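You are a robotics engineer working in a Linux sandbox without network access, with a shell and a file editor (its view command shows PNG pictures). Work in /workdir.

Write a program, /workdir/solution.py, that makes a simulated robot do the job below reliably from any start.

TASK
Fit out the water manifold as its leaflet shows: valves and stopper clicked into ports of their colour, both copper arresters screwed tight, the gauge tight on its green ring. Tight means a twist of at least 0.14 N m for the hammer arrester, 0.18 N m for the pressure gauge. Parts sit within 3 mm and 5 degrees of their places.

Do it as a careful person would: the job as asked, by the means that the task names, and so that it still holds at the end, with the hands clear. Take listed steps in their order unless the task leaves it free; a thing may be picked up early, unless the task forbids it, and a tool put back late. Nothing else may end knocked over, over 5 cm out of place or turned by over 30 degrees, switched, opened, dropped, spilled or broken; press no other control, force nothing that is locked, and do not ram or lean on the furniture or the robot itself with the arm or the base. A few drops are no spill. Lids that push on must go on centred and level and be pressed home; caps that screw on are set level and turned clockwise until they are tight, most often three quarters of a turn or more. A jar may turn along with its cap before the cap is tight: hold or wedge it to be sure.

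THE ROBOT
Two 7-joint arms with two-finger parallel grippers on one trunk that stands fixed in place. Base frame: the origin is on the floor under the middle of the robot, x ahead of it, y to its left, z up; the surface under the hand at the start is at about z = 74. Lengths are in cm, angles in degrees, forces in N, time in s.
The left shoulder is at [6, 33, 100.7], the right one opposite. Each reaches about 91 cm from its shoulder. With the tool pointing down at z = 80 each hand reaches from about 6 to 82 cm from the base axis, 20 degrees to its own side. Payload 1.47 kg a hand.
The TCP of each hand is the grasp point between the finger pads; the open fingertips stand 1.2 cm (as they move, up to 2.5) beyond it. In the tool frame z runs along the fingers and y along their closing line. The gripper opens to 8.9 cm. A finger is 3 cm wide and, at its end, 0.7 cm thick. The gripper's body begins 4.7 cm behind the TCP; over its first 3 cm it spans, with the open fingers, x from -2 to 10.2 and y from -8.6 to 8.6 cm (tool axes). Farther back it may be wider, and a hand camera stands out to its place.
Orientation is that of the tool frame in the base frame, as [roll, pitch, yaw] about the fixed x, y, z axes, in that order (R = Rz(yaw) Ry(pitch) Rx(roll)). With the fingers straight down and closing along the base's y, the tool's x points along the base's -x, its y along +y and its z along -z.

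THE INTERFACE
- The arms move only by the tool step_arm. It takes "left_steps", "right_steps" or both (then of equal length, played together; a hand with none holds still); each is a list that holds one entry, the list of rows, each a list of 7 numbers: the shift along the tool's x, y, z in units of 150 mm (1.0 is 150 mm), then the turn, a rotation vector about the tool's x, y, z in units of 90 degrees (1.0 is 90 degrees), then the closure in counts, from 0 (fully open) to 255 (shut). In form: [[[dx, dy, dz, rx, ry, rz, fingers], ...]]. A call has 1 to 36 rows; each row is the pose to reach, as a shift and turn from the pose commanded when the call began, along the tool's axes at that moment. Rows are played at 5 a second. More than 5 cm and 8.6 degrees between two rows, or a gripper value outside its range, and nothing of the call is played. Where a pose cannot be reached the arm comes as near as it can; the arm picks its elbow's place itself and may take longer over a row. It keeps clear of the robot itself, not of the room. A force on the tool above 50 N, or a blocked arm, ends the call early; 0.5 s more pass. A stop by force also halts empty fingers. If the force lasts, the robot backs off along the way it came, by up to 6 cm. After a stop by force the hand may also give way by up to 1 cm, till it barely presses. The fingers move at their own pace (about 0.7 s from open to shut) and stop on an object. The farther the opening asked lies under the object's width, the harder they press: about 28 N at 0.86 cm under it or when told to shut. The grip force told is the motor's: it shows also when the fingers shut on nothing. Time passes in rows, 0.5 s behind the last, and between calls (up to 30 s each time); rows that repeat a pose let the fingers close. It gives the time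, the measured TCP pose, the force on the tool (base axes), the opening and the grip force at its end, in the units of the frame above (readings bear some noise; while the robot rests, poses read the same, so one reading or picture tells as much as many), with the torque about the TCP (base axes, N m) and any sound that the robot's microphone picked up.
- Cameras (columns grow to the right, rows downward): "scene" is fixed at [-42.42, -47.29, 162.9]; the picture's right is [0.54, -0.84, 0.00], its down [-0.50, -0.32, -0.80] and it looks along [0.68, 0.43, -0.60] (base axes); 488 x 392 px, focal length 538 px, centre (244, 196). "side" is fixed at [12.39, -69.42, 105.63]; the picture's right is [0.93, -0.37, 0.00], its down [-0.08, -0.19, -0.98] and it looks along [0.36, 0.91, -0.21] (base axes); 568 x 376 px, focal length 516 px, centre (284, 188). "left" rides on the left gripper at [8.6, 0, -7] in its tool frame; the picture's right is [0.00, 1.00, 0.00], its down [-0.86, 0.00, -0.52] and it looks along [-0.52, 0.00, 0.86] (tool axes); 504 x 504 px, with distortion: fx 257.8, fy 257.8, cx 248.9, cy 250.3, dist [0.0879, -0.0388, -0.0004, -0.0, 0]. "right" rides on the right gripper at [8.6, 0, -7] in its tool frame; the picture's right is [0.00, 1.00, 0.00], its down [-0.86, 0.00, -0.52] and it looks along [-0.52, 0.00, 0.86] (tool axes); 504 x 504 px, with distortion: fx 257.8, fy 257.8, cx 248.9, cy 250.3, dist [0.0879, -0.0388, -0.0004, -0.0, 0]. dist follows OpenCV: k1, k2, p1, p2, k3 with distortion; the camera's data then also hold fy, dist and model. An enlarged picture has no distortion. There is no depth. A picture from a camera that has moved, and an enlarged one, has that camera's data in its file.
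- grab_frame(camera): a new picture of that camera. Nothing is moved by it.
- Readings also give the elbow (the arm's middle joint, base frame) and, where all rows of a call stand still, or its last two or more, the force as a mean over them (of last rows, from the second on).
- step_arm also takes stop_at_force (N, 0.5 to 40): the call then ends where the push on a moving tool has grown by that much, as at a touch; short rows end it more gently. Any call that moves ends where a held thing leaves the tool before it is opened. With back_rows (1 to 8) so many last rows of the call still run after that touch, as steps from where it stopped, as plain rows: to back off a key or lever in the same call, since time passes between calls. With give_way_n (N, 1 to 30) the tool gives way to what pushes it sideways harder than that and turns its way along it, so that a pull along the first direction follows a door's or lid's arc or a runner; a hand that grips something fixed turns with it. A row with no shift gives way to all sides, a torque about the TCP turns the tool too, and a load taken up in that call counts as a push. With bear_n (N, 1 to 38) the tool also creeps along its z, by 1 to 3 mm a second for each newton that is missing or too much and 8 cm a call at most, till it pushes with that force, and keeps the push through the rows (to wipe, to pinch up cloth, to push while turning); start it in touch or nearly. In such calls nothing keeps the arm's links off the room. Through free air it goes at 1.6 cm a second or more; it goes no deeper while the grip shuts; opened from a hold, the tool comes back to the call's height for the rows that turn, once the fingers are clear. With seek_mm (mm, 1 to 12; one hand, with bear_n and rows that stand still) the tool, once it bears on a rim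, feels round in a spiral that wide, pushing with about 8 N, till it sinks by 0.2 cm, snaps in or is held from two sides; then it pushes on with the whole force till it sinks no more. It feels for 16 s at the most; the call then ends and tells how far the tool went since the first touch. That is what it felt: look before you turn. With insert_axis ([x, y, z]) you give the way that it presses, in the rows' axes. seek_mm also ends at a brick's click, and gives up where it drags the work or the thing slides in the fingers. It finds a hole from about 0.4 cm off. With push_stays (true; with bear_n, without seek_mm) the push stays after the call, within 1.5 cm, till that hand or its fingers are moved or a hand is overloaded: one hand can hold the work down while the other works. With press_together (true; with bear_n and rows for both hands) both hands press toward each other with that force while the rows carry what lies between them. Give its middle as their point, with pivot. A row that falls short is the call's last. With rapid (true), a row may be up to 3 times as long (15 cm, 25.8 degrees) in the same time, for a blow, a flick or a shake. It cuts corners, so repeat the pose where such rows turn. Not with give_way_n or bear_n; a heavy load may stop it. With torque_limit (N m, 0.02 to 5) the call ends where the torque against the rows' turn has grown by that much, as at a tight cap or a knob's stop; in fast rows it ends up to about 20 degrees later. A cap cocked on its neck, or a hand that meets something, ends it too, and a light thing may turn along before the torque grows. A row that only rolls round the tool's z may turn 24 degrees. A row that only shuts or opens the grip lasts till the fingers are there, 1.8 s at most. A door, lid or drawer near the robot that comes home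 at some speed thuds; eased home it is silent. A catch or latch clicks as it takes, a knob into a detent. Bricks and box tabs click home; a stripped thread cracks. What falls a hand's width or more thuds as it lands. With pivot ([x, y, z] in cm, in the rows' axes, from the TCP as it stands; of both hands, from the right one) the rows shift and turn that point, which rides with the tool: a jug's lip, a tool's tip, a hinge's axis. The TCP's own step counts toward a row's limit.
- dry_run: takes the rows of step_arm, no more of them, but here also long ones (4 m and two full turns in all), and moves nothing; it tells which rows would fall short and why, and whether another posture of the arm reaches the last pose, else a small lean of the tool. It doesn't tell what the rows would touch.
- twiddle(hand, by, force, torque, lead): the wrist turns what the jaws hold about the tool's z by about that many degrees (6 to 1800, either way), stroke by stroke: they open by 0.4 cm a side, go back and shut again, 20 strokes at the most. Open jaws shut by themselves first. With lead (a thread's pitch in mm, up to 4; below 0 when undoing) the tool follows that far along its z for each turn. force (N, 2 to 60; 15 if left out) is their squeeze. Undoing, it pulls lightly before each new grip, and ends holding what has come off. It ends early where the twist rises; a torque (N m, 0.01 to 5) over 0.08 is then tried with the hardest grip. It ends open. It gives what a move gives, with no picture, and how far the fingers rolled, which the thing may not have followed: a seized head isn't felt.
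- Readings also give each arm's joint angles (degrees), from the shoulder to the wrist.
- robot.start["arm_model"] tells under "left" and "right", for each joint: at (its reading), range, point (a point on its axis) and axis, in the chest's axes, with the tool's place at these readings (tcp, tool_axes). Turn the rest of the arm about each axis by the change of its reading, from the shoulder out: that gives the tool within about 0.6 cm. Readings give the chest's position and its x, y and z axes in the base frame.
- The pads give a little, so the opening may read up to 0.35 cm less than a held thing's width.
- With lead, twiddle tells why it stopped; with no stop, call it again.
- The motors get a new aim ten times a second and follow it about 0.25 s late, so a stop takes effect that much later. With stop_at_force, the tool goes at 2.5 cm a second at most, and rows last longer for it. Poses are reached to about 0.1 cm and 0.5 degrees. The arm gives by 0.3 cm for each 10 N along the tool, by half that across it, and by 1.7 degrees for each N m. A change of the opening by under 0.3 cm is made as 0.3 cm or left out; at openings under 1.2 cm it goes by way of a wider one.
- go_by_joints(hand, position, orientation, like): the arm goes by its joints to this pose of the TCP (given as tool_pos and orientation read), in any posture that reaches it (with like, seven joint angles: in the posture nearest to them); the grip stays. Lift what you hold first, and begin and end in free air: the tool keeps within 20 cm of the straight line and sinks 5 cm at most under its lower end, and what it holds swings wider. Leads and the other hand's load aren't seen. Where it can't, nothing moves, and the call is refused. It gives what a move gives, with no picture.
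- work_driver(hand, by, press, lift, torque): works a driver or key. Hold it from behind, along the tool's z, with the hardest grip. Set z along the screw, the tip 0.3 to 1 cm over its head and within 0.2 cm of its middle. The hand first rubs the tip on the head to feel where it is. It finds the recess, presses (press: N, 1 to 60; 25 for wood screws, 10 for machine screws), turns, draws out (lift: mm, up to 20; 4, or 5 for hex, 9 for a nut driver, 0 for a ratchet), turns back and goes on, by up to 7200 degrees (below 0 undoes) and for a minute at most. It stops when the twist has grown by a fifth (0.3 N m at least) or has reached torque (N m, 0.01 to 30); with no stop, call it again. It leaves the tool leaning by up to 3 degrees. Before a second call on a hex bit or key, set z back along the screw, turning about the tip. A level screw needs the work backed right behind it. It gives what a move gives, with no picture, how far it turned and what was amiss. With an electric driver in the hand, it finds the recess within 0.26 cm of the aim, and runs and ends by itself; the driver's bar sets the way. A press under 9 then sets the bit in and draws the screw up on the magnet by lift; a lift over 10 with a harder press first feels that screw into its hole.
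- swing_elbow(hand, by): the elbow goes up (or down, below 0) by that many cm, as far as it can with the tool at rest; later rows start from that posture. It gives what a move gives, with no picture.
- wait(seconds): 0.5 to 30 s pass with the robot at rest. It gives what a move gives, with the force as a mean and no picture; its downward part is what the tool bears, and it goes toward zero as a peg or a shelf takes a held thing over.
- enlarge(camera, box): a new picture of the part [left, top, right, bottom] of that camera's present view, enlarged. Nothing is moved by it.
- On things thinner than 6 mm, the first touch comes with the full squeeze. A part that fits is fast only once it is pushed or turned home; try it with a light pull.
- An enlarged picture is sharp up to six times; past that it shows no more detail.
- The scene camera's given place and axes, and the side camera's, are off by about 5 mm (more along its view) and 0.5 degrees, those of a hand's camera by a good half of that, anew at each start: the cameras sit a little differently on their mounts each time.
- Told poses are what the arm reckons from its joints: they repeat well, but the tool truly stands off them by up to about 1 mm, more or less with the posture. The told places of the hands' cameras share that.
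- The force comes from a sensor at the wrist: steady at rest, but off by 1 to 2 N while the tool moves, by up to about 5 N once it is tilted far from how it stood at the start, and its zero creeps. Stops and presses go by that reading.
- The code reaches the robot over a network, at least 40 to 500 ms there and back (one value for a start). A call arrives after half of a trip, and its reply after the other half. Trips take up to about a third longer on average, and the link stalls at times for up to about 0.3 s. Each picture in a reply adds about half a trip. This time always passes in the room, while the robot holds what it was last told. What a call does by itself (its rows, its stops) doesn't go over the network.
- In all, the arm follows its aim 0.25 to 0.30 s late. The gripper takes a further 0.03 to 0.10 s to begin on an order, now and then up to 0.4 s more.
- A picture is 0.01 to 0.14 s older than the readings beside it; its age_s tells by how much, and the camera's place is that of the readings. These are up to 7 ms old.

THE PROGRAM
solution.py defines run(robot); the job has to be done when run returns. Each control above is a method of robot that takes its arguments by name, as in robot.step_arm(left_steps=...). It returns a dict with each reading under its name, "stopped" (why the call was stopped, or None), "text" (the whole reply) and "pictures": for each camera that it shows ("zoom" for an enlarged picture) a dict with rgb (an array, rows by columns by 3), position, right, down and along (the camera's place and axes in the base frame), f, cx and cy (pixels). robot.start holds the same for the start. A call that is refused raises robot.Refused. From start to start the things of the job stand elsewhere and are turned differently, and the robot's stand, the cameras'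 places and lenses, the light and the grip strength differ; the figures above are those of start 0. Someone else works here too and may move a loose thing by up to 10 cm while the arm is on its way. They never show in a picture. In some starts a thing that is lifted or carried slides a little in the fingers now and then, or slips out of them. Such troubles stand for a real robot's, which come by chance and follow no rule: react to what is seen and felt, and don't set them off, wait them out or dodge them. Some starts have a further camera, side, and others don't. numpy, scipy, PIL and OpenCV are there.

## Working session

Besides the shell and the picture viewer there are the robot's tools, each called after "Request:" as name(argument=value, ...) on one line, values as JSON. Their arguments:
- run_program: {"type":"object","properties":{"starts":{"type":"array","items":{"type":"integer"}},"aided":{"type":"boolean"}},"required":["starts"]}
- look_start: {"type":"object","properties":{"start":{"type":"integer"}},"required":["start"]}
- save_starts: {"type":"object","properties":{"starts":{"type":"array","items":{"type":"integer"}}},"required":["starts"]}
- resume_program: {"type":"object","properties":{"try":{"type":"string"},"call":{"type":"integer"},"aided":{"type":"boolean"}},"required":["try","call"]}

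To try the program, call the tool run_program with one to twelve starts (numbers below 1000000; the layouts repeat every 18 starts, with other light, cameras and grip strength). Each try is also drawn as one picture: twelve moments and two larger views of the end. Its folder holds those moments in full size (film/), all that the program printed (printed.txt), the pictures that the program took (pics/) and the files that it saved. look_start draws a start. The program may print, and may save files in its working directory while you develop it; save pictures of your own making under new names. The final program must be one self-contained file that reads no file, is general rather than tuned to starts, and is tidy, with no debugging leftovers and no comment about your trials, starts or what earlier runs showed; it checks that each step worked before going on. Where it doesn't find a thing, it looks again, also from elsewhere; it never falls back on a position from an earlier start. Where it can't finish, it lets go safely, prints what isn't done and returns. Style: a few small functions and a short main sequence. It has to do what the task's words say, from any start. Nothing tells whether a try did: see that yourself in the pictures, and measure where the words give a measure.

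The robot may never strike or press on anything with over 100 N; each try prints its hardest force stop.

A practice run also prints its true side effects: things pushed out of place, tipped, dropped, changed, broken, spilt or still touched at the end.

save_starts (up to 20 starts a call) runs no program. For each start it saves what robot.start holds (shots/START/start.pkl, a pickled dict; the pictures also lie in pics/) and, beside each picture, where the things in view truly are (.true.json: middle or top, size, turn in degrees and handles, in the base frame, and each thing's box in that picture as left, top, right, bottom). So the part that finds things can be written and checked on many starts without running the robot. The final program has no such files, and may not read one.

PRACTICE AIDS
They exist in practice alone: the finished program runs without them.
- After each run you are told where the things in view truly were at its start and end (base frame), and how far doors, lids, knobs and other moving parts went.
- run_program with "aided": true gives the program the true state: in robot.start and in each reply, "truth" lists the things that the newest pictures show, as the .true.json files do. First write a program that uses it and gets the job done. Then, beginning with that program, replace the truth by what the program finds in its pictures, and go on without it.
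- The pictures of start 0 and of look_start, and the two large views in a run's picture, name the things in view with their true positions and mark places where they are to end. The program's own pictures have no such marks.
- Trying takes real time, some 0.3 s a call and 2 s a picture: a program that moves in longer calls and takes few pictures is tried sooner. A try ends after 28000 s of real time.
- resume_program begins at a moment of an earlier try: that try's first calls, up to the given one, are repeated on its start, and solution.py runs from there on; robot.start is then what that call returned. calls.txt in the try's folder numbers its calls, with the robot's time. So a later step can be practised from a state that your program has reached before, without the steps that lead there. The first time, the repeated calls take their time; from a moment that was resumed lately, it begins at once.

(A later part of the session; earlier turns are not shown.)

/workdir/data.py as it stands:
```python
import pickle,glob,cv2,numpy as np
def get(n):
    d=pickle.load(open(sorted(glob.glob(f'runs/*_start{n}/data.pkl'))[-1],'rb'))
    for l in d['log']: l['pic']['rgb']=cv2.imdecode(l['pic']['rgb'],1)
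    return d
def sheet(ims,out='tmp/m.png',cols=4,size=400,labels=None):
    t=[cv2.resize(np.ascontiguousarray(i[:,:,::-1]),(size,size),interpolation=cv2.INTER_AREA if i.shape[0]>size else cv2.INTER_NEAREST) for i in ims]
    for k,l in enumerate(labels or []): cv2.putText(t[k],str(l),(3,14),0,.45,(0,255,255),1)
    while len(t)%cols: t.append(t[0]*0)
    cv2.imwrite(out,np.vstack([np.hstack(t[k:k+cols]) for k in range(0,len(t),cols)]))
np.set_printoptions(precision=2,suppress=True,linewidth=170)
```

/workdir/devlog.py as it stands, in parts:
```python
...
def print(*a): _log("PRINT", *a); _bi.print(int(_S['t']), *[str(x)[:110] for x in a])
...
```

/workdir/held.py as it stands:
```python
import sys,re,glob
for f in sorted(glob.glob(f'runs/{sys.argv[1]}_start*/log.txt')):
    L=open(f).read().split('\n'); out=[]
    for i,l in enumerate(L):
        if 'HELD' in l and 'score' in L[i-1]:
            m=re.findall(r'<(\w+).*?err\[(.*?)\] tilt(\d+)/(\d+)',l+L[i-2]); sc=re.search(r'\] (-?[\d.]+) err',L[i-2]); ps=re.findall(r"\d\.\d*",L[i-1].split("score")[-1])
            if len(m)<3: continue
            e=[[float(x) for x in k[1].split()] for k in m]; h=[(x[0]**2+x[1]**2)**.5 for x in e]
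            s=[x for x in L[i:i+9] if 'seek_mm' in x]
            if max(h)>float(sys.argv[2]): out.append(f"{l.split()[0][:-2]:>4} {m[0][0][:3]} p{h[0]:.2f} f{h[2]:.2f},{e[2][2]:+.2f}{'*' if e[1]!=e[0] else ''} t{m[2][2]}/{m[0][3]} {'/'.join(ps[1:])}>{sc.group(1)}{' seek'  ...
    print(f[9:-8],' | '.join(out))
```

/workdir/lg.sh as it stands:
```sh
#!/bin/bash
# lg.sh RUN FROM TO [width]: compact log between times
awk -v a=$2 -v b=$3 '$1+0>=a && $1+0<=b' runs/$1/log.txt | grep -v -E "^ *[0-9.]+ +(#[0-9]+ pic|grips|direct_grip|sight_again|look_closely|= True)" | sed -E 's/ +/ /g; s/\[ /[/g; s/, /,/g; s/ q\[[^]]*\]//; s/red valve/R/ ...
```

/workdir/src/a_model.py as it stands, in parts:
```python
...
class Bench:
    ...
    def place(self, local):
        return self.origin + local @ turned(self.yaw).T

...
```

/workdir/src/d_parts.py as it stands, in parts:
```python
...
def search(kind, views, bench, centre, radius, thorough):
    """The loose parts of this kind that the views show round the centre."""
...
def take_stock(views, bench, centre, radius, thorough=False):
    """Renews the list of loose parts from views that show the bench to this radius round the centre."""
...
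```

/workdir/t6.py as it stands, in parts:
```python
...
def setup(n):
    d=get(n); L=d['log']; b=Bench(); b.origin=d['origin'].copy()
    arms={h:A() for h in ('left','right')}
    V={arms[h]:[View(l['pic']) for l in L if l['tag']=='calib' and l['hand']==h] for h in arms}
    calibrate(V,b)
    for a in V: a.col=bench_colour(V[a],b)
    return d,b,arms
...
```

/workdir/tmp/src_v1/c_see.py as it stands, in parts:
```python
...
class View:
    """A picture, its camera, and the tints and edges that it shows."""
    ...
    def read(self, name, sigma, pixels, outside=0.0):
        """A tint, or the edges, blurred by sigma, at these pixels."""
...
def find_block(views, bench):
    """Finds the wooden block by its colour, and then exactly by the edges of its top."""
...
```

Request:
run_program(starts=[18,19,21,22,23,24], aided=true)

```text
start 18: the program ran to its end; ended at 1780 s after 764 calls; force stops 0; side effects: none; picture: runs/021_start18/film.png
truly, at the start (base frame, cm): sealing ring middle [30.8, -13.1, 74.4], turned 144.0 degrees; valve cartridge middle [40.9, 19.7, 75.4], turned -76.0 degrees; valve cartridge middle [44.1, -2.5, 77.1], turned -22.0 degrees; valve cartridge middle [38.8, -16.1, 75.3], turned 87.0 degrees; blanking stopper middle [48.5, 41.6, 75.2], turned 160.0 degrees; valve cartridge middle [36.5, 42.7, 75.3], turned 47.0 degrees; valve cartridge middle [23.8, 24.2, 75.4], turned 159.0 degrees; valve cartridge middle [27.1, 1.6, 75.4], turned -24.0 degrees; valve cartridge middle [40.7, 14.4, 75.3], turned 157.0 degrees; hammer arrester middle [43.1, -9.8, 75.3], turned -137.0 degrees; hammer arrester middle [53.1, 36.3, 75.3], turned -84.0 degrees; pressure gauge middle [35.1, 0.8, 76.2], turned -156.0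 degrees; valve block middle [33.3, 18.5, 75.0], turned -90.0 degrees; green mailer left inner wall middle [40.0, -34.1, 74.1], turned to 0.0 degrees (shut 90.0, open 0.0); green mailer left wall top middle [40.0, -37.5, 74.1], turned to 0.0 degrees (shut 90.0, open 0.0); key tin middle [55.0, -34.0, 74.8], turned -87.0 degrees
truly, at the end (base frame, cm): sealing ring middle [47.6, -3.7, 79.0], turned 114.0 degrees; valve cartridge middle [47.6, 7.4, 80.4], turned -115.0 degrees; valve cartridge middle [54.4, 23.0, 80.4], turned -113.0 degrees; valve cartridge middle [47.6, 23.0, 80.4], turned 23.0 degrees; blanking stopper middle [54.4, 12.6, 79.8], turned -111.0 degrees; valve cartridge middle [54.4, 7.4, 80.4], turned 103.0 degrees; valve cartridge middle [47.6, 12.6, 80.4], turned -136.0 degrees; valve cartridge middle [47.6, 17.8, 80.4], turned -103.0 degrees; valve cartridge middle [54.4, 17.8, 80.4], turned -36.0 degrees; hammer arrester middle [47.6, 1.6, 82.5], turned 130.0 degrees; hammer arrester middle [54.4, 1.6, 82.5], turned 130.0 degrees; pressure gauge middle [47.6, -3.8, 81.6], turned -138.0 degrees
truly, parts that move: green mailer left inner wall turns from 90 (shut) to 0 (open) degrees: 0 at the start, 0 to 0 on the way, 0 at the end; green mailer left wall top turns from 90 (shut) to 0 (open) degrees: 0 at the start, 0 to 0 on the way, 0 at the end; green mailer left outer wall turns from 90 (shut) to 0 (open) degrees: -0 at the start, -0 to -0 on the way, -0 at the end; green mailer left front ear turns from 90 (shut) to 0 (open) degrees: -0 at the start, -0 to -0 on the way, -0 at the end; green mailer left back ear turns from 90 (shut) to 0 (open) degrees: 0 at the start, 0 to 0 on the way, 0 at the end; green mailer left lid wing turns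 from 90 (shut) to 0 (open) degrees: 0 at the start, 0 to 0 on the way, 0 at the end
597 stopper, attempt 1: the stopper did not go in
972 blue valve, attempt 1: there is no way to grip the blue valve
983 blue valve, attempt 2: there is no way to grip the blue valve
1780 END fitted 12 pics 115 cpu 118 real 2529

start 19: the program ran to its end; ended at 1626 s after 771 calls; force stops 0; side effects: none; picture: runs/021_start19/film.png
truly, at the start (base frame, cm): sealing ring middle [41.9, -8.5, 74.4], turned -89.0 degrees; valve cartridge middle [54.5, 35.2, 75.4], turned -41.0 degrees; valve cartridge middle [39.7, 32.5, 75.3], turned 71.0 degrees; valve cartridge middle [33.2, -2.1, 75.3], turned -144.0 degrees; blanking stopper middle [50.0, 41.5, 75.2], turned 161.0 degrees; valve cartridge middle [46.2, 24.4, 75.5], turned -166.0 degrees; valve cartridge middle [48.3, -1.2, 76.2], turned -16.0 degrees; valve cartridge middle [41.1, 43.5, 75.4], turned -144.0 degrees; valve cartridge middle [31.2, 22.9, 75.3], turned 173.0 degrees; hammer arrester middle [41.4, 1.5, 77.9], turned -100.0 degrees; hammer arrester middle [48.9, -15.3, 75.3], turned -119.0 degrees; pressure gauge middle [34.3, -10.8, 76.2], turned 47.0 degrees; valve block middle [38.3, 18.5, 75.0], turned -90.0 degrees; green mailer left inner wall middle [45.0, -34.1, 74.1], turned to 0.0 degrees (shut 90.0, open 0.0); leaflet middle [78.1, 16.1, 87.3], turned -91.0 degrees; green mailer left wall top middle [45.0, -37.5, 74.1], turned to 0.0 degrees (shut 90.0, open 0.0)
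truly, at the end (base frame, cm): sealing ring middle [52.6, -3.8, 79.0], turned -74.0 degrees; valve cartridge middle [52.6, 23.0, 80.4], turned 126.0 degrees; valve cartridge middle [59.4, 17.8, 80.4], turned -21.0 degrees; valve cartridge middle [52.6, 12.6, 80.4], turned -104.0 degrees; blanking stopper middle [59.4, 12.6, 79.8], turned 180.0 degrees; valve cartridge middle [59.4, 7.4, 80.4], turned -50.0 degrees; valve cartridge middle [52.6, 7.4, 80.4], turned -54.0 degrees; valve cartridge middle [52.6, 17.8, 80.4], turned -98.0 degrees; valve cartridge middle [59.4, 23.0, 80.4], turned 157.0 degrees; hammer arrester middle [59.4, 1.6, 82.5], turned -45.0 degrees; hammer arrester middle [52.6, 1.6, 82.5], turned 173.0 degrees; pressure gauge middle [52.6, -3.8, 81.6], turned 100.0 degrees
truly, parts that move: green mailer left inner wall turns from 90 (shut) to 0 (open) degrees: 0 at the start, 0 to 0 on the way, 0 at the end; green mailer left wall top turns from 90 (shut) to 0 (open) degrees: 0 at the start, 0 to 0 on the way, 0 at the end; green mailer left front ear turns from 90 (shut) to 0 (open) degrees: -0 at the start, -0 to -0 on the way, -0 at the end; green mailer left outer wall turns from 90 (shut) to 0 (open) degrees: -0 at the start, -0 to -0 on the way, -0 at the end
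644 blue valve, attempt 1: the blue valve can't be seated from this grip
980 blue valve, attempt 1: the blue valve can't be seated from this grip
1625 END fitted 12 pics 114 cpu 93 real 2299

start 21: the program ran to its end; ended at 1459 s after 714 calls; force stops 0; side effects: none; picture: runs/021_start21/film.png
truly, at the start (base frame, cm): sealing ring middle [40.6, -14.2, 74.4], turned -36.0 degrees; valve cartridge middle [42.1, 37.7, 75.4], turned -159.0 degrees; valve cartridge middle [34.1, 37.0, 75.3], turned 158.0 degrees; valve cartridge middle [42.9, -0.1, 76.2], turned 72.0 degrees; blanking stopper middle [39.2, -11.2, 75.1], turned 61.0 degrees; valve cartridge middle [48.9, 31.6, 75.3], turned -106.0 degrees; valve cartridge middle [25.7, 22.7, 75.4], turned -100.0 degrees; valve cartridge middle [25.6, 0.4, 75.4], turned -105.0 degrees; valve cartridge middle [40.5, 22.8, 75.4], turned -104.0 degrees; hammer arrester middle [41.1, -23.1, 75.3], turned -163.0 degrees; hammer arrester middle [51.2, -11.9, 75.3], turned -95.0 degrees; pressure gauge middle [32.5, -14.0, 76.2], turned 178.0 degrees; valve block middle [33.3, 18.5, 75.0], turned -90.0 degrees; green mailer left inner wall middle [40.0, -34.1, 74.1], turned to 0.0 degrees (shut 90.0, open 0.0); key tin middle [55.0, -34.0, 74.8], turned -87.0 degrees; green mailer left wall top middle [40.0, -37.5, 74.1], turned to 0.0 degrees (shut 90.0, open 0.0)
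truly, at the end (base frame, cm): sealing ring middle [47.7, -3.7, 79.0], turned -20.0 degrees; valve cartridge middle [47.6, 12.6, 80.4], turned -141.0 degrees; valve cartridge middle [54.4, 23.0, 80.4], turned 164.0 degrees; valve cartridge middle [47.6, 7.4, 80.4], turned -61.0 degrees; blanking stopper middle [54.4, 12.6, 79.8], turned 27.0 degrees; valve cartridge middle [54.4, 7.4, 80.4], turned -90.0 degrees; valve cartridge middle [47.6, 17.8, 80.4], turned -83.0 degrees; valve cartridge middle [47.6, 23.0, 80.4], turned -127.0 degrees; valve cartridge middle [54.4, 17.8, 80.4], turned -36.0 degrees; hammer arrester middle [54.4, 1.6, 82.5], turned 129.0 degrees; hammer arrester middle [47.6, 1.6, 82.5], turned -156.0 degrees; pressure gauge middle [47.6, -3.8, 81.6], turned -129.0 degrees
truly, parts that move: green mailer left inner wall turns from 90 (shut) to 0 (open) degrees: 0 at the start, 0 to 0 on the way, 0 at the end; green mailer left wall top turns from 90 (shut) to 0 (open) degrees: 0 at the start, 0 to 0 on the way, 0 at the end; green mailer left outer wall turns from 90 (shut) to 0 (open) degrees: -0 at the start, -0 to -0 on the way, -0 at the end; green mailer left front ear turns from 90 (shut) to 0 (open) degrees: -0 at the start, -0 to -0 on the way, -0 at the end; green mailer left back ear turns from 90 (shut) to 0 (open) degrees: 0 at the start, 0 to 0 on the way, 0 at the end; green mailer left lid wing turns from 90 (shut) to 0 (open) degrees: 0 at the start, 0 to 0 on the way, 0 at the end
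448 !! 227 go_by_joints stopped (left hand): the held thing left the tool; the commanded pose is now the measured one thud
448 stopper, attempt 1: the stopper slipped out of the fingers
1458 END fitted 12 pics 112 cpu 97 real 2183

start 22: the program ran to its end; ended at 1486 s after 660 calls; force stops 0; side effects: none; picture: runs/021_start22/film.png
truly, at the start (base frame, cm): sealing ring middle [32.2, 0.7, 74.4], turned -67.0 degrees; valve cartridge middle [37.7, 8.1, 76.2], turned -102.0 degrees; valve cartridge middle [36.0, 15.5, 75.3], turned -180.0 degrees; valve cartridge middle [43.0, -8.9, 75.3], turned 111.0 degrees; blanking stopper middle [35.5, 34.7, 75.2], turned -168.0 degrees; valve cartridge middle [29.6, 7.0, 75.3], turned -1.0 degrees; valve cartridge middle [34.8, 44.5, 75.4], turned 109.0 degrees; valve cartridge middle [43.3, 39.0, 75.4], turned 177.0 degrees; valve cartridge middle [38.5, 20.6, 77.1], turned 64.0 degrees; hammer arrester middle [20.0, 21.6, 75.3], turned -177.0 degrees; hammer arrester middle [20.3, 11.7, 75.3], turned -178.0 degrees; pressure gauge middle [25.4, -8.8, 76.2], turned 63.0 degrees; valve block middle [28.3, 23.5, 75.0], turned -90.0 degrees; leaflet middle [71.8, 11.0, 87.3], turned -97.0 degrees
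truly, at the end (base frame, cm): sealing ring middle [42.7, 1.3, 79.0], turned -53.0 degrees; valve cartridge middle [42.6, 12.4, 80.4], turned -127.0 degrees; valve cartridge middle [49.4, 12.4, 80.4], turned -39.0 degrees; valve cartridge middle [42.6, 22.8, 80.4], turned -134.0 degrees; blanking stopper middle [49.4, 17.6, 79.8], turned 179.0 degrees; valve cartridge middle [49.4, 28.0, 80.4], turned -165.0 degrees; valve cartridge middle [42.6, 17.6, 80.4], turned -120.0 degrees; valve cartridge middle [42.6, 28.0, 80.4], turned -119.0 degrees; valve cartridge middle [49.4, 22.8, 80.4], turned 112.0 degrees; hammer arrester middle [42.6, 6.6, 82.5], turned 131.0 degrees; hammer arrester middle [49.4, 6.6, 82.5], turned -20.0 degrees; pressure gauge middle [42.6, 1.2, 81.6], turned 114.0 degrees; valve block middle [28.3, 23.5, 75.0], turned -90.0 degrees; green mailer left front ear middle [26.0, -36.9, 74.1], turned to -0.0 degrees (shut 90.0, open 0.0); green mailer left wall top middle [35.0, -32.5, 74.1], turned to 0.0 degrees (shut 90.0, open 0.0); green mailer left outer wall middle [35.0, -36.0, 74.1], turned to -0.0 degrees (shut 90.0, open 0.0)
truly, parts that move: green mailer left wall top turns from 90 (shut) to 0 (open) degrees: 0 at the start, 0 to 0 on the way, 0 at the end; green mailer left outer wall turns from 90 (shut) to 0 (open) degrees: -0 at the start, -0 to -0 on the way, -0 at the end; green mailer left inner wall turns from 90 (shut) to 0 (open) degrees: 0 at the start, 0 to 0 on the way, 0 at the end; green mailer left back ear turns from 90 (shut) to 0 (open) degrees: 0 at the start, 0 to 0 on the way, 0 at the end; green mailer left front ear turns from 90 (shut) to 0 (open) degrees: -0 at the start, -0 to -0 on the way, -0 at the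 end
1486 END fitted 12 pics 99 cpu 95 real 2147

start 23: the program did not end by itself; ended at 100 s after 77 calls; force stops 0; side effects: none; picture: runs/021_start23/film.png
truly, at the start (base frame, cm): sealing ring middle [37.0, 36.0, 74.4], turned -93.0 degrees; valve cartridge middle [50.5, 25.8, 76.0], turned -111.0 degrees; valve cartridge middle [50.5, 20.5, 75.3], turned 97.0 degrees; valve cartridge middle [53.8, 3.9, 77.1], turned 94.0 degrees; blanking stopper middle [36.5, 4.2, 75.2], turned -171.0 degrees; valve cartridge middle [43.2, 39.8, 75.3], turned 116.0 degrees; valve cartridge middle [40.6, 21.3, 76.9], turned -132.0 degrees; valve cartridge middle [53.0, -17.0, 75.4], turned 116.0 degrees; valve cartridge middle [51.5, 33.2, 75.3], turned -141.0 degrees; hammer arrester middle [55.3, 40.2, 75.3], turned 15.0 degrees; hammer arrester middle [49.0, -6.4, 75.3], turned -24.0 degrees; pressure gauge middle [42.9, -2.4, 76.2], turned -89.0 degrees; valve block middle [43.3, 18.5, 75.0], turned -90.0 degrees
truly, at the end (base frame, cm): sealing ring middle [37.0, 36.0, 74.4], turned -93.0 degrees; valve cartridge middle [50.5, 25.8, 76.0], turned -111.0 degrees; valve cartridge middle [50.5, 20.5, 75.3], turned 97.0 degrees; valve cartridge middle [53.8, 3.9, 77.1], turned 94.0 degrees; blanking stopper middle [36.5, 4.2, 75.2], turned -171.0 degrees; valve cartridge middle [43.2, 39.8, 75.3], turned 116.0 degrees; valve cartridge middle [40.6, 21.3, 76.9], turned -132.0 degrees; valve cartridge middle [53.0, -17.0, 75.4], turned 116.0 degrees; valve cartridge middle [51.5, 33.2, 75.3], turned -141.0 degrees; hammer arrester middle [55.3, 40.2, 75.3], turned 15.0 degrees; hammer arrester middle [49.0, -6.4, 75.3], turned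 -24.0 degrees; pressure gauge middle [42.9, -2.4, 76.2], turned -89.0 degrees; valve block middle [43.3, 18.5, 75.0], turned -90.0 degrees; leaflet middle [86.4, 12.1, 87.3], turned -75.0 degrees
truly, parts that move: green mailer left inner wall turns from 90 (shut) to 0 (open) degrees: 0 at the start, 0 to 0 on the way, 0 at the end; green mailer left wall top turns from 90 (shut) to 0 (open) degrees: 0 at the start, 0 to 0 on the way, 0 at the end; green mailer left front ear turns from 90 (shut) to 0 (open) degrees: -0 at the start, -0 to -0 on the way, -0 at the end; green mailer left outer wall turns from 90 (shut) to 0 (open) degrees: -0 at the start, -0 to -0 on the way, -0 at the end

start 24: the program ran to its end; ended at 1607 s after 865 calls; force stops 1, the hardest at 50 N; side effects: none; picture: runs/021_start24/film.png
truly, at the start (base frame, cm): sealing ring middle [44.1, -2.7, 74.4], turned 33.0 degrees; valve cartridge middle [63.9, 38.8, 75.4], turned 69.0 degrees; valve cartridge middle [41.3, 25.4, 75.3], turned 171.0 degrees; valve cartridge middle [64.3, -4.4, 75.3], turned -85.0 degrees; blanking stopper middle [41.3, -4.6, 75.1], turned -140.0 degrees; valve cartridge middle [55.5, 44.0, 75.3], turned -94.0 degrees; valve cartridge middle [42.3, 10.5, 75.4], turned -69.0 degrees; valve cartridge middle [48.6, 41.6, 75.4], turned -49.0 degrees; valve cartridge middle [55.7, 11.7, 75.3], turned -174.0 degrees; hammer arrester middle [51.0, 5.2, 75.3], turned -94.0 degrees; hammer arrester middle [56.2, 18.4, 75.3], turned 1.0 degrees; pressure gauge middle [62.2, -9.5, 76.2], turned 96.0 degrees; green mailer left inner wall middle [55.0, -29.1, 74.1], turned to 0.0 degrees (shut 90.0, open 0.0); green mailer left wall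 top middle [55.0, -32.5, 74.1], turned to 0.0 degrees (shut 90.0, open 0.0); green mailer left front ear middle [46.0, -36.9, 74.1], turned to -0.0 degrees (shut 90.0, open 0.0); green mailer left outer wall middle [55.0, -36.0, 74.1], turned to -0.0 degrees (shut 90.0, open 0.0)
truly, at the end (base frame, cm): sealing ring middle [62.6, 1.2, 79.0], turned 49.0 degrees; valve cartridge middle [62.6, 28.0, 80.4], turned -120.0 degrees; valve cartridge middle [69.4, 22.8, 80.4], turned -81.0 degrees; valve cartridge middle [62.6, 12.4, 80.4], turned 22.0 degrees; blanking stopper middle [69.4, 17.6, 79.8], turned 113.0 degrees; valve cartridge middle [69.4, 28.0, 80.4], turned 96.0 degrees; valve cartridge middle [62.6, 22.8, 80.4], turned -112.0 degrees; valve cartridge middle [62.6, 17.6, 80.4], turned -143.0 degrees; valve cartridge middle [69.4, 12.4, 80.4], turned 83.0 degrees; hammer arrester middle [62.6, 6.6, 82.5], turned 27.0 degrees; hammer arrester middle [69.4, 6.6, 82.5], turned 129.0 degrees; pressure gauge middle [62.6, 1.2, 81.6], turned 150.0 degrees
truly, parts that move: green mailer left inner wall turns from 90 (shut) to 0 (open) degrees: 0 at the start, 0 to 0 on the way, 0 at the end; green mailer left wall top turns from 90 (shut) to 0 (open) degrees: 0 at the start, 0 to 0 on the way, 0 at the end; green mailer left front ear turns from 90 (shut) to 0 (open) degrees: -0 at the start, -0 to -0 on the way, -0 at the end; green mailer left outer wall turns from 90 (shut) to 0 (open) degrees: -0 at the start, -0 to -0 on the way, -0 at the end; green mailer left back ear turns from 90 (shut) to 0 (open) degrees: 0 at the start, 0 to 0 on the way, 0 at the end
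238 red valve, attempt 1: the red valve slipped out of the fingers
590 !! 317 step_arm stopped in row 1 (left hand): the force on the tool passed its limit at 50 N (the readings are from after the  snap
614 !! 331 go_by_joints stopped (left hand): the held thing left the tool; the commanded pose is now the measured one thud
614 blue valve, attempt 1: the blue valve slipped out of the fingers
674 blue valve, attempt 2: the blue valve slipped out of the fingers
1607 END fitted 12 pics 166 cpu 122 real 2349
```

```bash
cd /workdir; ls runs | tail -7; ls runs/021_start23; tail -c 600 runs/021_start23/printed.txt; echo ---; tail -6 runs/021_start23/log.txt | sed -E 's/ +/ /g' | cut -c1-200; echo ---; tail -3 runs/021_start23/calls.txt | cut -c1-300; echo; python held.py 021 0.25
```

```text
020_start24
021_start18
021_start19
021_start21
021_start22
021_start23
021_start24
calls.txt
film
film.png
log.txt
pics
printed.txt
solution.py
---
 96.0 #72 go_b l [-0.45 4.56 21.59] [-180.0, -0.2, 29.9] w8.88 dq0 
 96.0 #73 pic32 left
 97.8 #74 go_b l [ 4.03 17.37 21.6 ] [-179.9, 0.2, 29.9] w8.88 dq0 
 97.8 #75 pic33 left
 100.1 #76 go_b l [ 0.58 5.13 19.65] [180.0, -15.2, -0.1] w8.88 dq1 
 100.1 #77 pic34 left
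---
75 97.8 s enlarge
76 100.1 s go_by_joints
77 100.2 s enlarge

start18  537 sto p0.08 f0.38,+0.14 t4/0 0.18/0.41>0.34 seek
start19  473 red p0.05 f0.27,-0.04* t4/1 0.61/0.52>0.60 seek | 1313 arr p0.03 f0.36,+0.14 t1/1 0.64/0.55>0.60 seek
start21  501 sto p0.16 f0.33,-0.37* t1/2 0.18/0.52>0.39
start22 
start23 
start24  552 blu p0.03 f0.39,-0.10 t1/2 0.17/0.67>0.43 seek |  843 blu p0.31 f0.35,-0.01* t4/4 0.25/0.52>0.55 seek | 1174 arr p0.08 f0.40,-0.21* t2/1 0.28/0.6>0.50 seek | 1319 arr p0.16 f0.67,-0.26 t3/1 0.44/0.7>0.55
```

```bash
cd /workdir; cat > presses.py <<'E'
import sys,re,glob
for f in sorted(glob.glob(f'runs/{sys.argv[1]}_start*/log.txt')):
    L=open(f).read().split('\n'); out=[]; tw=[]
    for i,l in enumerate(L):
        if re.search(r' press .* 35$',l):
            B=[]
            for x in L[i+1:]:
                if ' = ' in x: break
                B.append(x)
            F=[[float(v) for v in re.search(r'F\[(.*?)\]',b).group(1).split(',')] for b in B if 'F[' in b]
            m=max(F,key=lambda f:f[2]); top=float(re.search(r'([\d.]+) *\]',l).group(1))
            out.append(f"{m[2]:.0f}/{(m[0]**2+m[1]**2)**.5:.0f}{'s' if any('snap' in b for b in B) else '-'}{float(x.split()[2])-74-top:+.2f}")
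        if 'torque_limit' in l and "0.1}" not in l: tw.append(re.search(r' T(-?[\d.]+)',l).group(1)+('!' if 'grew' in l else ''))
        elif 'torque_limit' in l and 'grew' in l: tw.append('('+re.search(r' T(-?[\d.]+)',l).group(1)+')')
    print(f[9:-8],' '.join(out),'|',' '.join(tw))
E
python presses.py 021; grep -B4 "!! 317" runs/021_start24/log.txt | sed -E 's/ +/ /g' | cut -c1-150
```

```text
start18 19/4s-0.07 20/5s-0.06 20/3s-0.11 22/4s-0.09 19/5s-0.07 20/5s-0.05 20/5s-0.07 21/3s-0.02 | (-0.13) -0.09! -0.21! (-0.17) -0.21! (-0.11) -0.14! 0.05! -0.13! 0.01! -0.16! -0.16! -0.46!
start19 20/3s-0.01 18/4s+0.03 21/4s+0.03 23/5s+0.01 19/5s+0.00 20/4s+0.01 19/4s+0.03 19/5s+0.03 | (-0.2) -0.18! (-0.18) -0.2! (-0.07) -0.02! -0.28!
start21 19/5s-0.02 19/5s-0.01 18/4s-0.04 22/4s-0.14 18/5s-0.04 19/5s-0.02 19/5s-0.02 22/6s+0.00 | (-0.21) -0.21! (-0.14) -0.14! -0.21! (-0.1) -0.19! 0.01! -0.28!
start22 18/5s+0.00 19/4s+0.02 22/4s-0.09 24/3s+0.03 18/5s-0.02 20/5s-0.02 19/3s+0.00 17/5s+0.02 | (-0.17) -0.19! (-0.14) -0.17! (-0.09) -0.03! -0.18! -0.25!
start23  | 
start24 19/4s-0.11 18/3s-0.08 20/4s-0.10 24/3s-0.07 18/4s-0.07 18/4s+0.00 20/3s-0.07 18/3s-0.08 | (-0.11) -0.1! -0.17! (-0.15) -0.19! (-0.09) -0.1! -0.17! -0.3!
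 586.6 #314 step l [-3.4 13.3 11.59] [180.0, -0.2, -0.1] w0.0 F[-4.0, 0.1, 15.6] T0.01 
 587.7 #315 step l [-3.4 13.26 11.58] [180.0, -0.2, -0.1] w0.0 F[-4.6, 0.1, 17.4] T0.01 
 588.7 #316 step l [-3.43 13.25 11.56] [180.0, -0.4, -0.1] w0.0 F[-4.0, 0.3, 18.2] T0.01 
 590.1 #317 step l [-3.48 13.3 11.16] [180.0, -0.2, -0.1] w0.0 F[0.5, -0.1, -0.1] T0.01 e tool passed its limit at 50 N (the readings are from after t
 590.1 PRINT !! 317 step_arm stopped in row 1 (left hand): the force on the tool passed its limit at 50 N (the readings are from after the stop); the 
```

```bash
cd /workdir; for r in 18 21; do awk '/ screw <gauge/{f=1} f' runs/021_start$r/log.txt | grep -B1 "torque_limit" | grep -v "^--" | tail -18 | python -c "
import sys,re
L=sys.stdin.read().strip().split('\n')
for a,b in zip(L[::2],L[1::2]):
    g=lambda l:(float(re.findall(r'\[(.*?)\]',l)[1].split(',')[2]),re.search(r'F\[.*?\]',l).group(0),re.search(r' T(-?[\d.]+)',l).group(1),re.search(r'w([\d.]+)',l).group(1))
    A,B=g(a),g(b); print('turn %.1f'%((A[0]-B[0])%360),'dt%.1f'%(float(b.split()[0])-float(a.split()[0])),A[1:3],B[1:],re.search(r'limit.: ([\d.]{3,5})',b).group(1),'STOP' if 'grew' in b else '')
"; echo; done; cat > mem.py <<'E'
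import resource,sys
sys.argv=['x']; from t6 import *
rss=lambda:resource.getrusage(0).ru_maxrss//1024
print('import',rss()); d,b,arms=setup(23); print('calib',rss()); L=[l for l in d['log'] if l['tag'][0]=='tile']; allv=[]
for tag in dict.fromkeys((l['tag'],l['hand']) for l in L):
    g=[l for l in L if (l['tag'],l['hand'])==tag][:2]
    if len(g)<2: continue
    vs=[View(l['pic'],arms[l['hand']].col,arms[l['hand']].eye_error) for l in g]; allv+=vs
    take_stock(vs,b,b.place(np.array([*tag[0][1:],1.3])),11)
print('survey',len(allv),vs[0].rgb.shape,len(vs[0].blurred),vs[0].edges.dtype,vs[0].tints['red'].dtype,rss()); find_block(allv,b); print('block',rss())
E
python mem.py
```

```text
import 93
calib 291
survey 24 (504, 504, 3) 15 float32 float32 972
block 1005
```

```bash
cd /workdir; cat > scr.py <<'E'
import sys,re
T=open(f'runs/{sys.argv[1]}/log.txt').read(); T=T[[m.start() for m in re.finditer(r' screw +<',T)][int(sys.argv[2])]:]; L=T.split('\n'); out=[]
g=lambda l:(float(re.findall(r'\[(.*?)\]',l)[1].split(',')[2]),re.search(r'F\[.*?\]',l).group(0).replace(' ',''),re.search(r' T(-?[\d.]+)',l).group(1),re.search(r' w([\d.]+)',l).group(1))
for a,b in zip(L,L[1:]):
    if ' = ' in b and 'True' in b: break
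    if 'torque_limit' in b:
        A,B=g(a),g(b); out.append(('turn %.1f'%((A[0]-B[0]+30)%360-30),'dt%.1f'%(float(b.split()[0])-float(a.split()[0])),*A[1:3],'>',*B[1:],re.search(r'limit.: ([\d.]{3,5})',b).group(1),'STOP' if 'grew' in b else ''))
print(len(out)); [print(*o) for o in out[-int(sys.argv[3]):]]
E
python scr.py 021_start18 2 9; python scr.py 021_start21 2 5;  python scr.py 021_start24 0 4
```

```text
20
turn 89.6 dt2.2 F[-2.4,-1.2,0.3] -0.01 > F[1.2,-2.3,1.1] 0.07 4.32 0.1 
turn 4.3 dt1.5 F[-3.0,-1.0,0.6] -0.03 > F[-0.7,0.4,0.4] -0.11 4.32 0.1 STOP
turn 4.5 dt2.0 F[-3.0,-0.2,2.8] 0.04 > F[-0.4,-0.6,0.3] -0.14 4.35 0.243 STOP
turn 0.8 dt1.6 F[-2.8,0.0,2.6] 0.07 > F[-0.6,-0.2,0.8] 0.05 4.42 0.243 STOP
turn 3.0 dt1.9 F[-2.2,-1.2,0.2] 0.11 > F[0.1,0.1,0.4] -0.13 4.42 0.243 STOP
turn 1.0 dt1.6 F[-0.1,-2.4,0.2] 0.03 > F[0.6,0.3,0.2] 0.01 4.42 0.243 STOP
turn 0.7 dt1.6 F[-3.7,0.0,2.9] 0.11 > F[0.2,-0.7,0.3] -0.16 4.42 0.243 STOP
turn 0.9 dt1.5 F[-2.0,-1.7,0.3] 0.07 > F[-0.6,0.7,0.6] -0.16 4.42 0.243 STOP
turn 0.7 dt1.4 F[-3.4,-0.2,1.6] 0.13 > F[-1.2,-0.2,0.4] -0.46 4.42 0.243 STOP
15
turn 90.3 dt1.9 F[0.2,0.1,0.2] -0.02 > F[0.0,0.3,2.4] 0.04 4.32 0.1 
turn 89.4 dt2.2 F[-0.6,0.2,1.0] -0.01 > F[0.6,0.8,0.5] -0.1 4.32 0.1 STOP
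turn 5.3 dt2.0 F[0.5,0.6,0.1] 0.02 > F[2.5,2.3,-0.1] -0.19 4.32 0.243 STOP
turn 1.3 dt1.4 F[0.0,0.5,0.2] 0.01 > F[2.4,3.1,-0.1] 0.01 4.37 0.243 STOP
turn 2.0 dt1.4 F[2.7,2.9,-0.1] 0.18 > F[0.0,1.3,0.1] -0.28 4.37 0.243 STOP
11
turn 120.0 dt2.0 F[0.3,-0.9,-0.3] 0.02 > F[0.4,-0.7,1.8] 0.02 2.48 0.1 
turn 103.8 dt2.1 F[-0.2,0.4,0.0] -0.01 > F[0.2,-0.2,0.8] -0.11 2.48 0.1 STOP
turn 5.8 dt2.1 F[0.0,-0.9,0.0] 0.02 > F[0.0,0.0,0.0] -0.1 2.48 0.189 STOP
turn 1.4 dt1.2 F[0.0,-1.1,0.0] 0.01 > F[0.1,-0.5,-0.2] -0.17 2.48 0.189 STOP
```

```bash
cd /workdir; ./lg.sh 021_start19 625 645 190 | grep -E " pick |HELD|PRINT|w2" | tail -6; ./lg.sh 021_start19 960 981 190 | grep -E " pick |HELD|PRINT" | tail -6; echo; ./lg.sh 021_start18 515 598 150 | grep -E " pick |HELD|PRINT|saf4|seek" | tail -9
cat > hp.py <<'E'
import sys,re,glob,cv2
from data import sheet
ims=[];lab=[]
for a in sys.argv[2:]:
    n,t=a.split(':'); r=f'runs/{sys.argv[1]}_start{n}'; F=sorted(glob.glob(f'{r}/pics/*_zoom.png'),key=lambda f:int(re.findall(r'(\d+)_zoom',f)[0]))
    for l in open(r+'/log.txt'):
        if l.split() and l.split()[0][:-2]==t and (m:=re.search(r' pic(\d+)',l)): ims.append(cv2.imread(F[int(m.group(1))-1])[:,:,::-1]); lab.append(a)
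sheet(ims,cols=6,size=230,labels=lab)
E
python hp.py 021 18:537 21:501 24:552 24:843 24:1174 24:1319
```

```text
 635.0 #304 go_b l [-3.76 24.49 12.2 ] [155.6,5.9,93.0] w2.85 dq1 
 637.2 #306 go_b l [-4.13 22.13 12.57] [150.7,-8.1,72.4] w2.85 dq2 
 638.7 #307 go_b l [-4.94 18.56 13.37] [150.1,-22.4,51.1] w2.85 dq3 
 641.0 #308 go_b l [-5.16 13.85 18.34] [179.9,-64.1,-14.9] w2.85 dq1 
 644.2 HELD prior <B [-3.39 13.37 18.27] [-0. 0. 1.] 1.00 err[0.05 0.12 0.03] tilt0/1> seen <B [-3.37 13.37 17.96] [0.05 -0.01 1. ] 1.00 err[-0.01 0.14 -0.27] tilt3/1>
 644.2 PRINT B,attempt 1: the B can't be seated from this grip
 980.5 HELD prior <B [-3.46 -2.21 18.27] [-0. -0. 1.] 1.00 err[-0.14 0.14 0.24] tilt0/5> seen <B [-3.25 -2.27 17.81] [0.06 -0.02 1. ] 1.00 err[-0.01 0.11 -0.22] tilt4/5>
 980.5 PRINT B,attempt 1: the B can't be seated from this grip

 537.5 HELD prior <stopper [3.43 2.96 17.01] [0. 0. 1.] 1.00 err[-0.07 0.04 -0.09] tilt0/0> seen <stopper [3.43 2.96 17.01] [0. 0. 1.] 1.00 err[-0.07 
 548.0 #237 step l [1.53 2.97 8.21] [-180.0,-65.6,-0.1] w2.43 F[-0.6,0.3,0.7] T-0.03 saf4 STOP 
 566.1 #238 step l [1.46 3.09 8.01] [177.4,-67.0,2.0] w2.43 F[-11.3,-5.6,8.0] T-0.11 {'bear_n': 8,'seek_mm': 5} 
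 576.3 HELD prior <stopper [3.41 2.93 17. ] [0. -0. 1.] 1.00 err[0.01 0. -0.09] tilt0/1> seen <stopper [3.41 2.93 17. ] [0. -0. 1.] 1.00 err[0.01 0. -
 586.9 #246 step l [1.78 3.82 8.06] [-179.7,-65.4,-30.1] w2.43 F[0.3,-0.2,1.2] T-0.04 saf4 STOP 
 593.8 #247 step l [1.68 3.82 7.99] [-179.3,-67.0,-29.8] w2.43 F[0.0,0.0,1.2] T-0.05 {'bear_n': 8,'seek_mm': 5} row 2 (left hand): it sank and bears a
 597.5 PRINT stopper,attempt 1: the stopper did not go in
```

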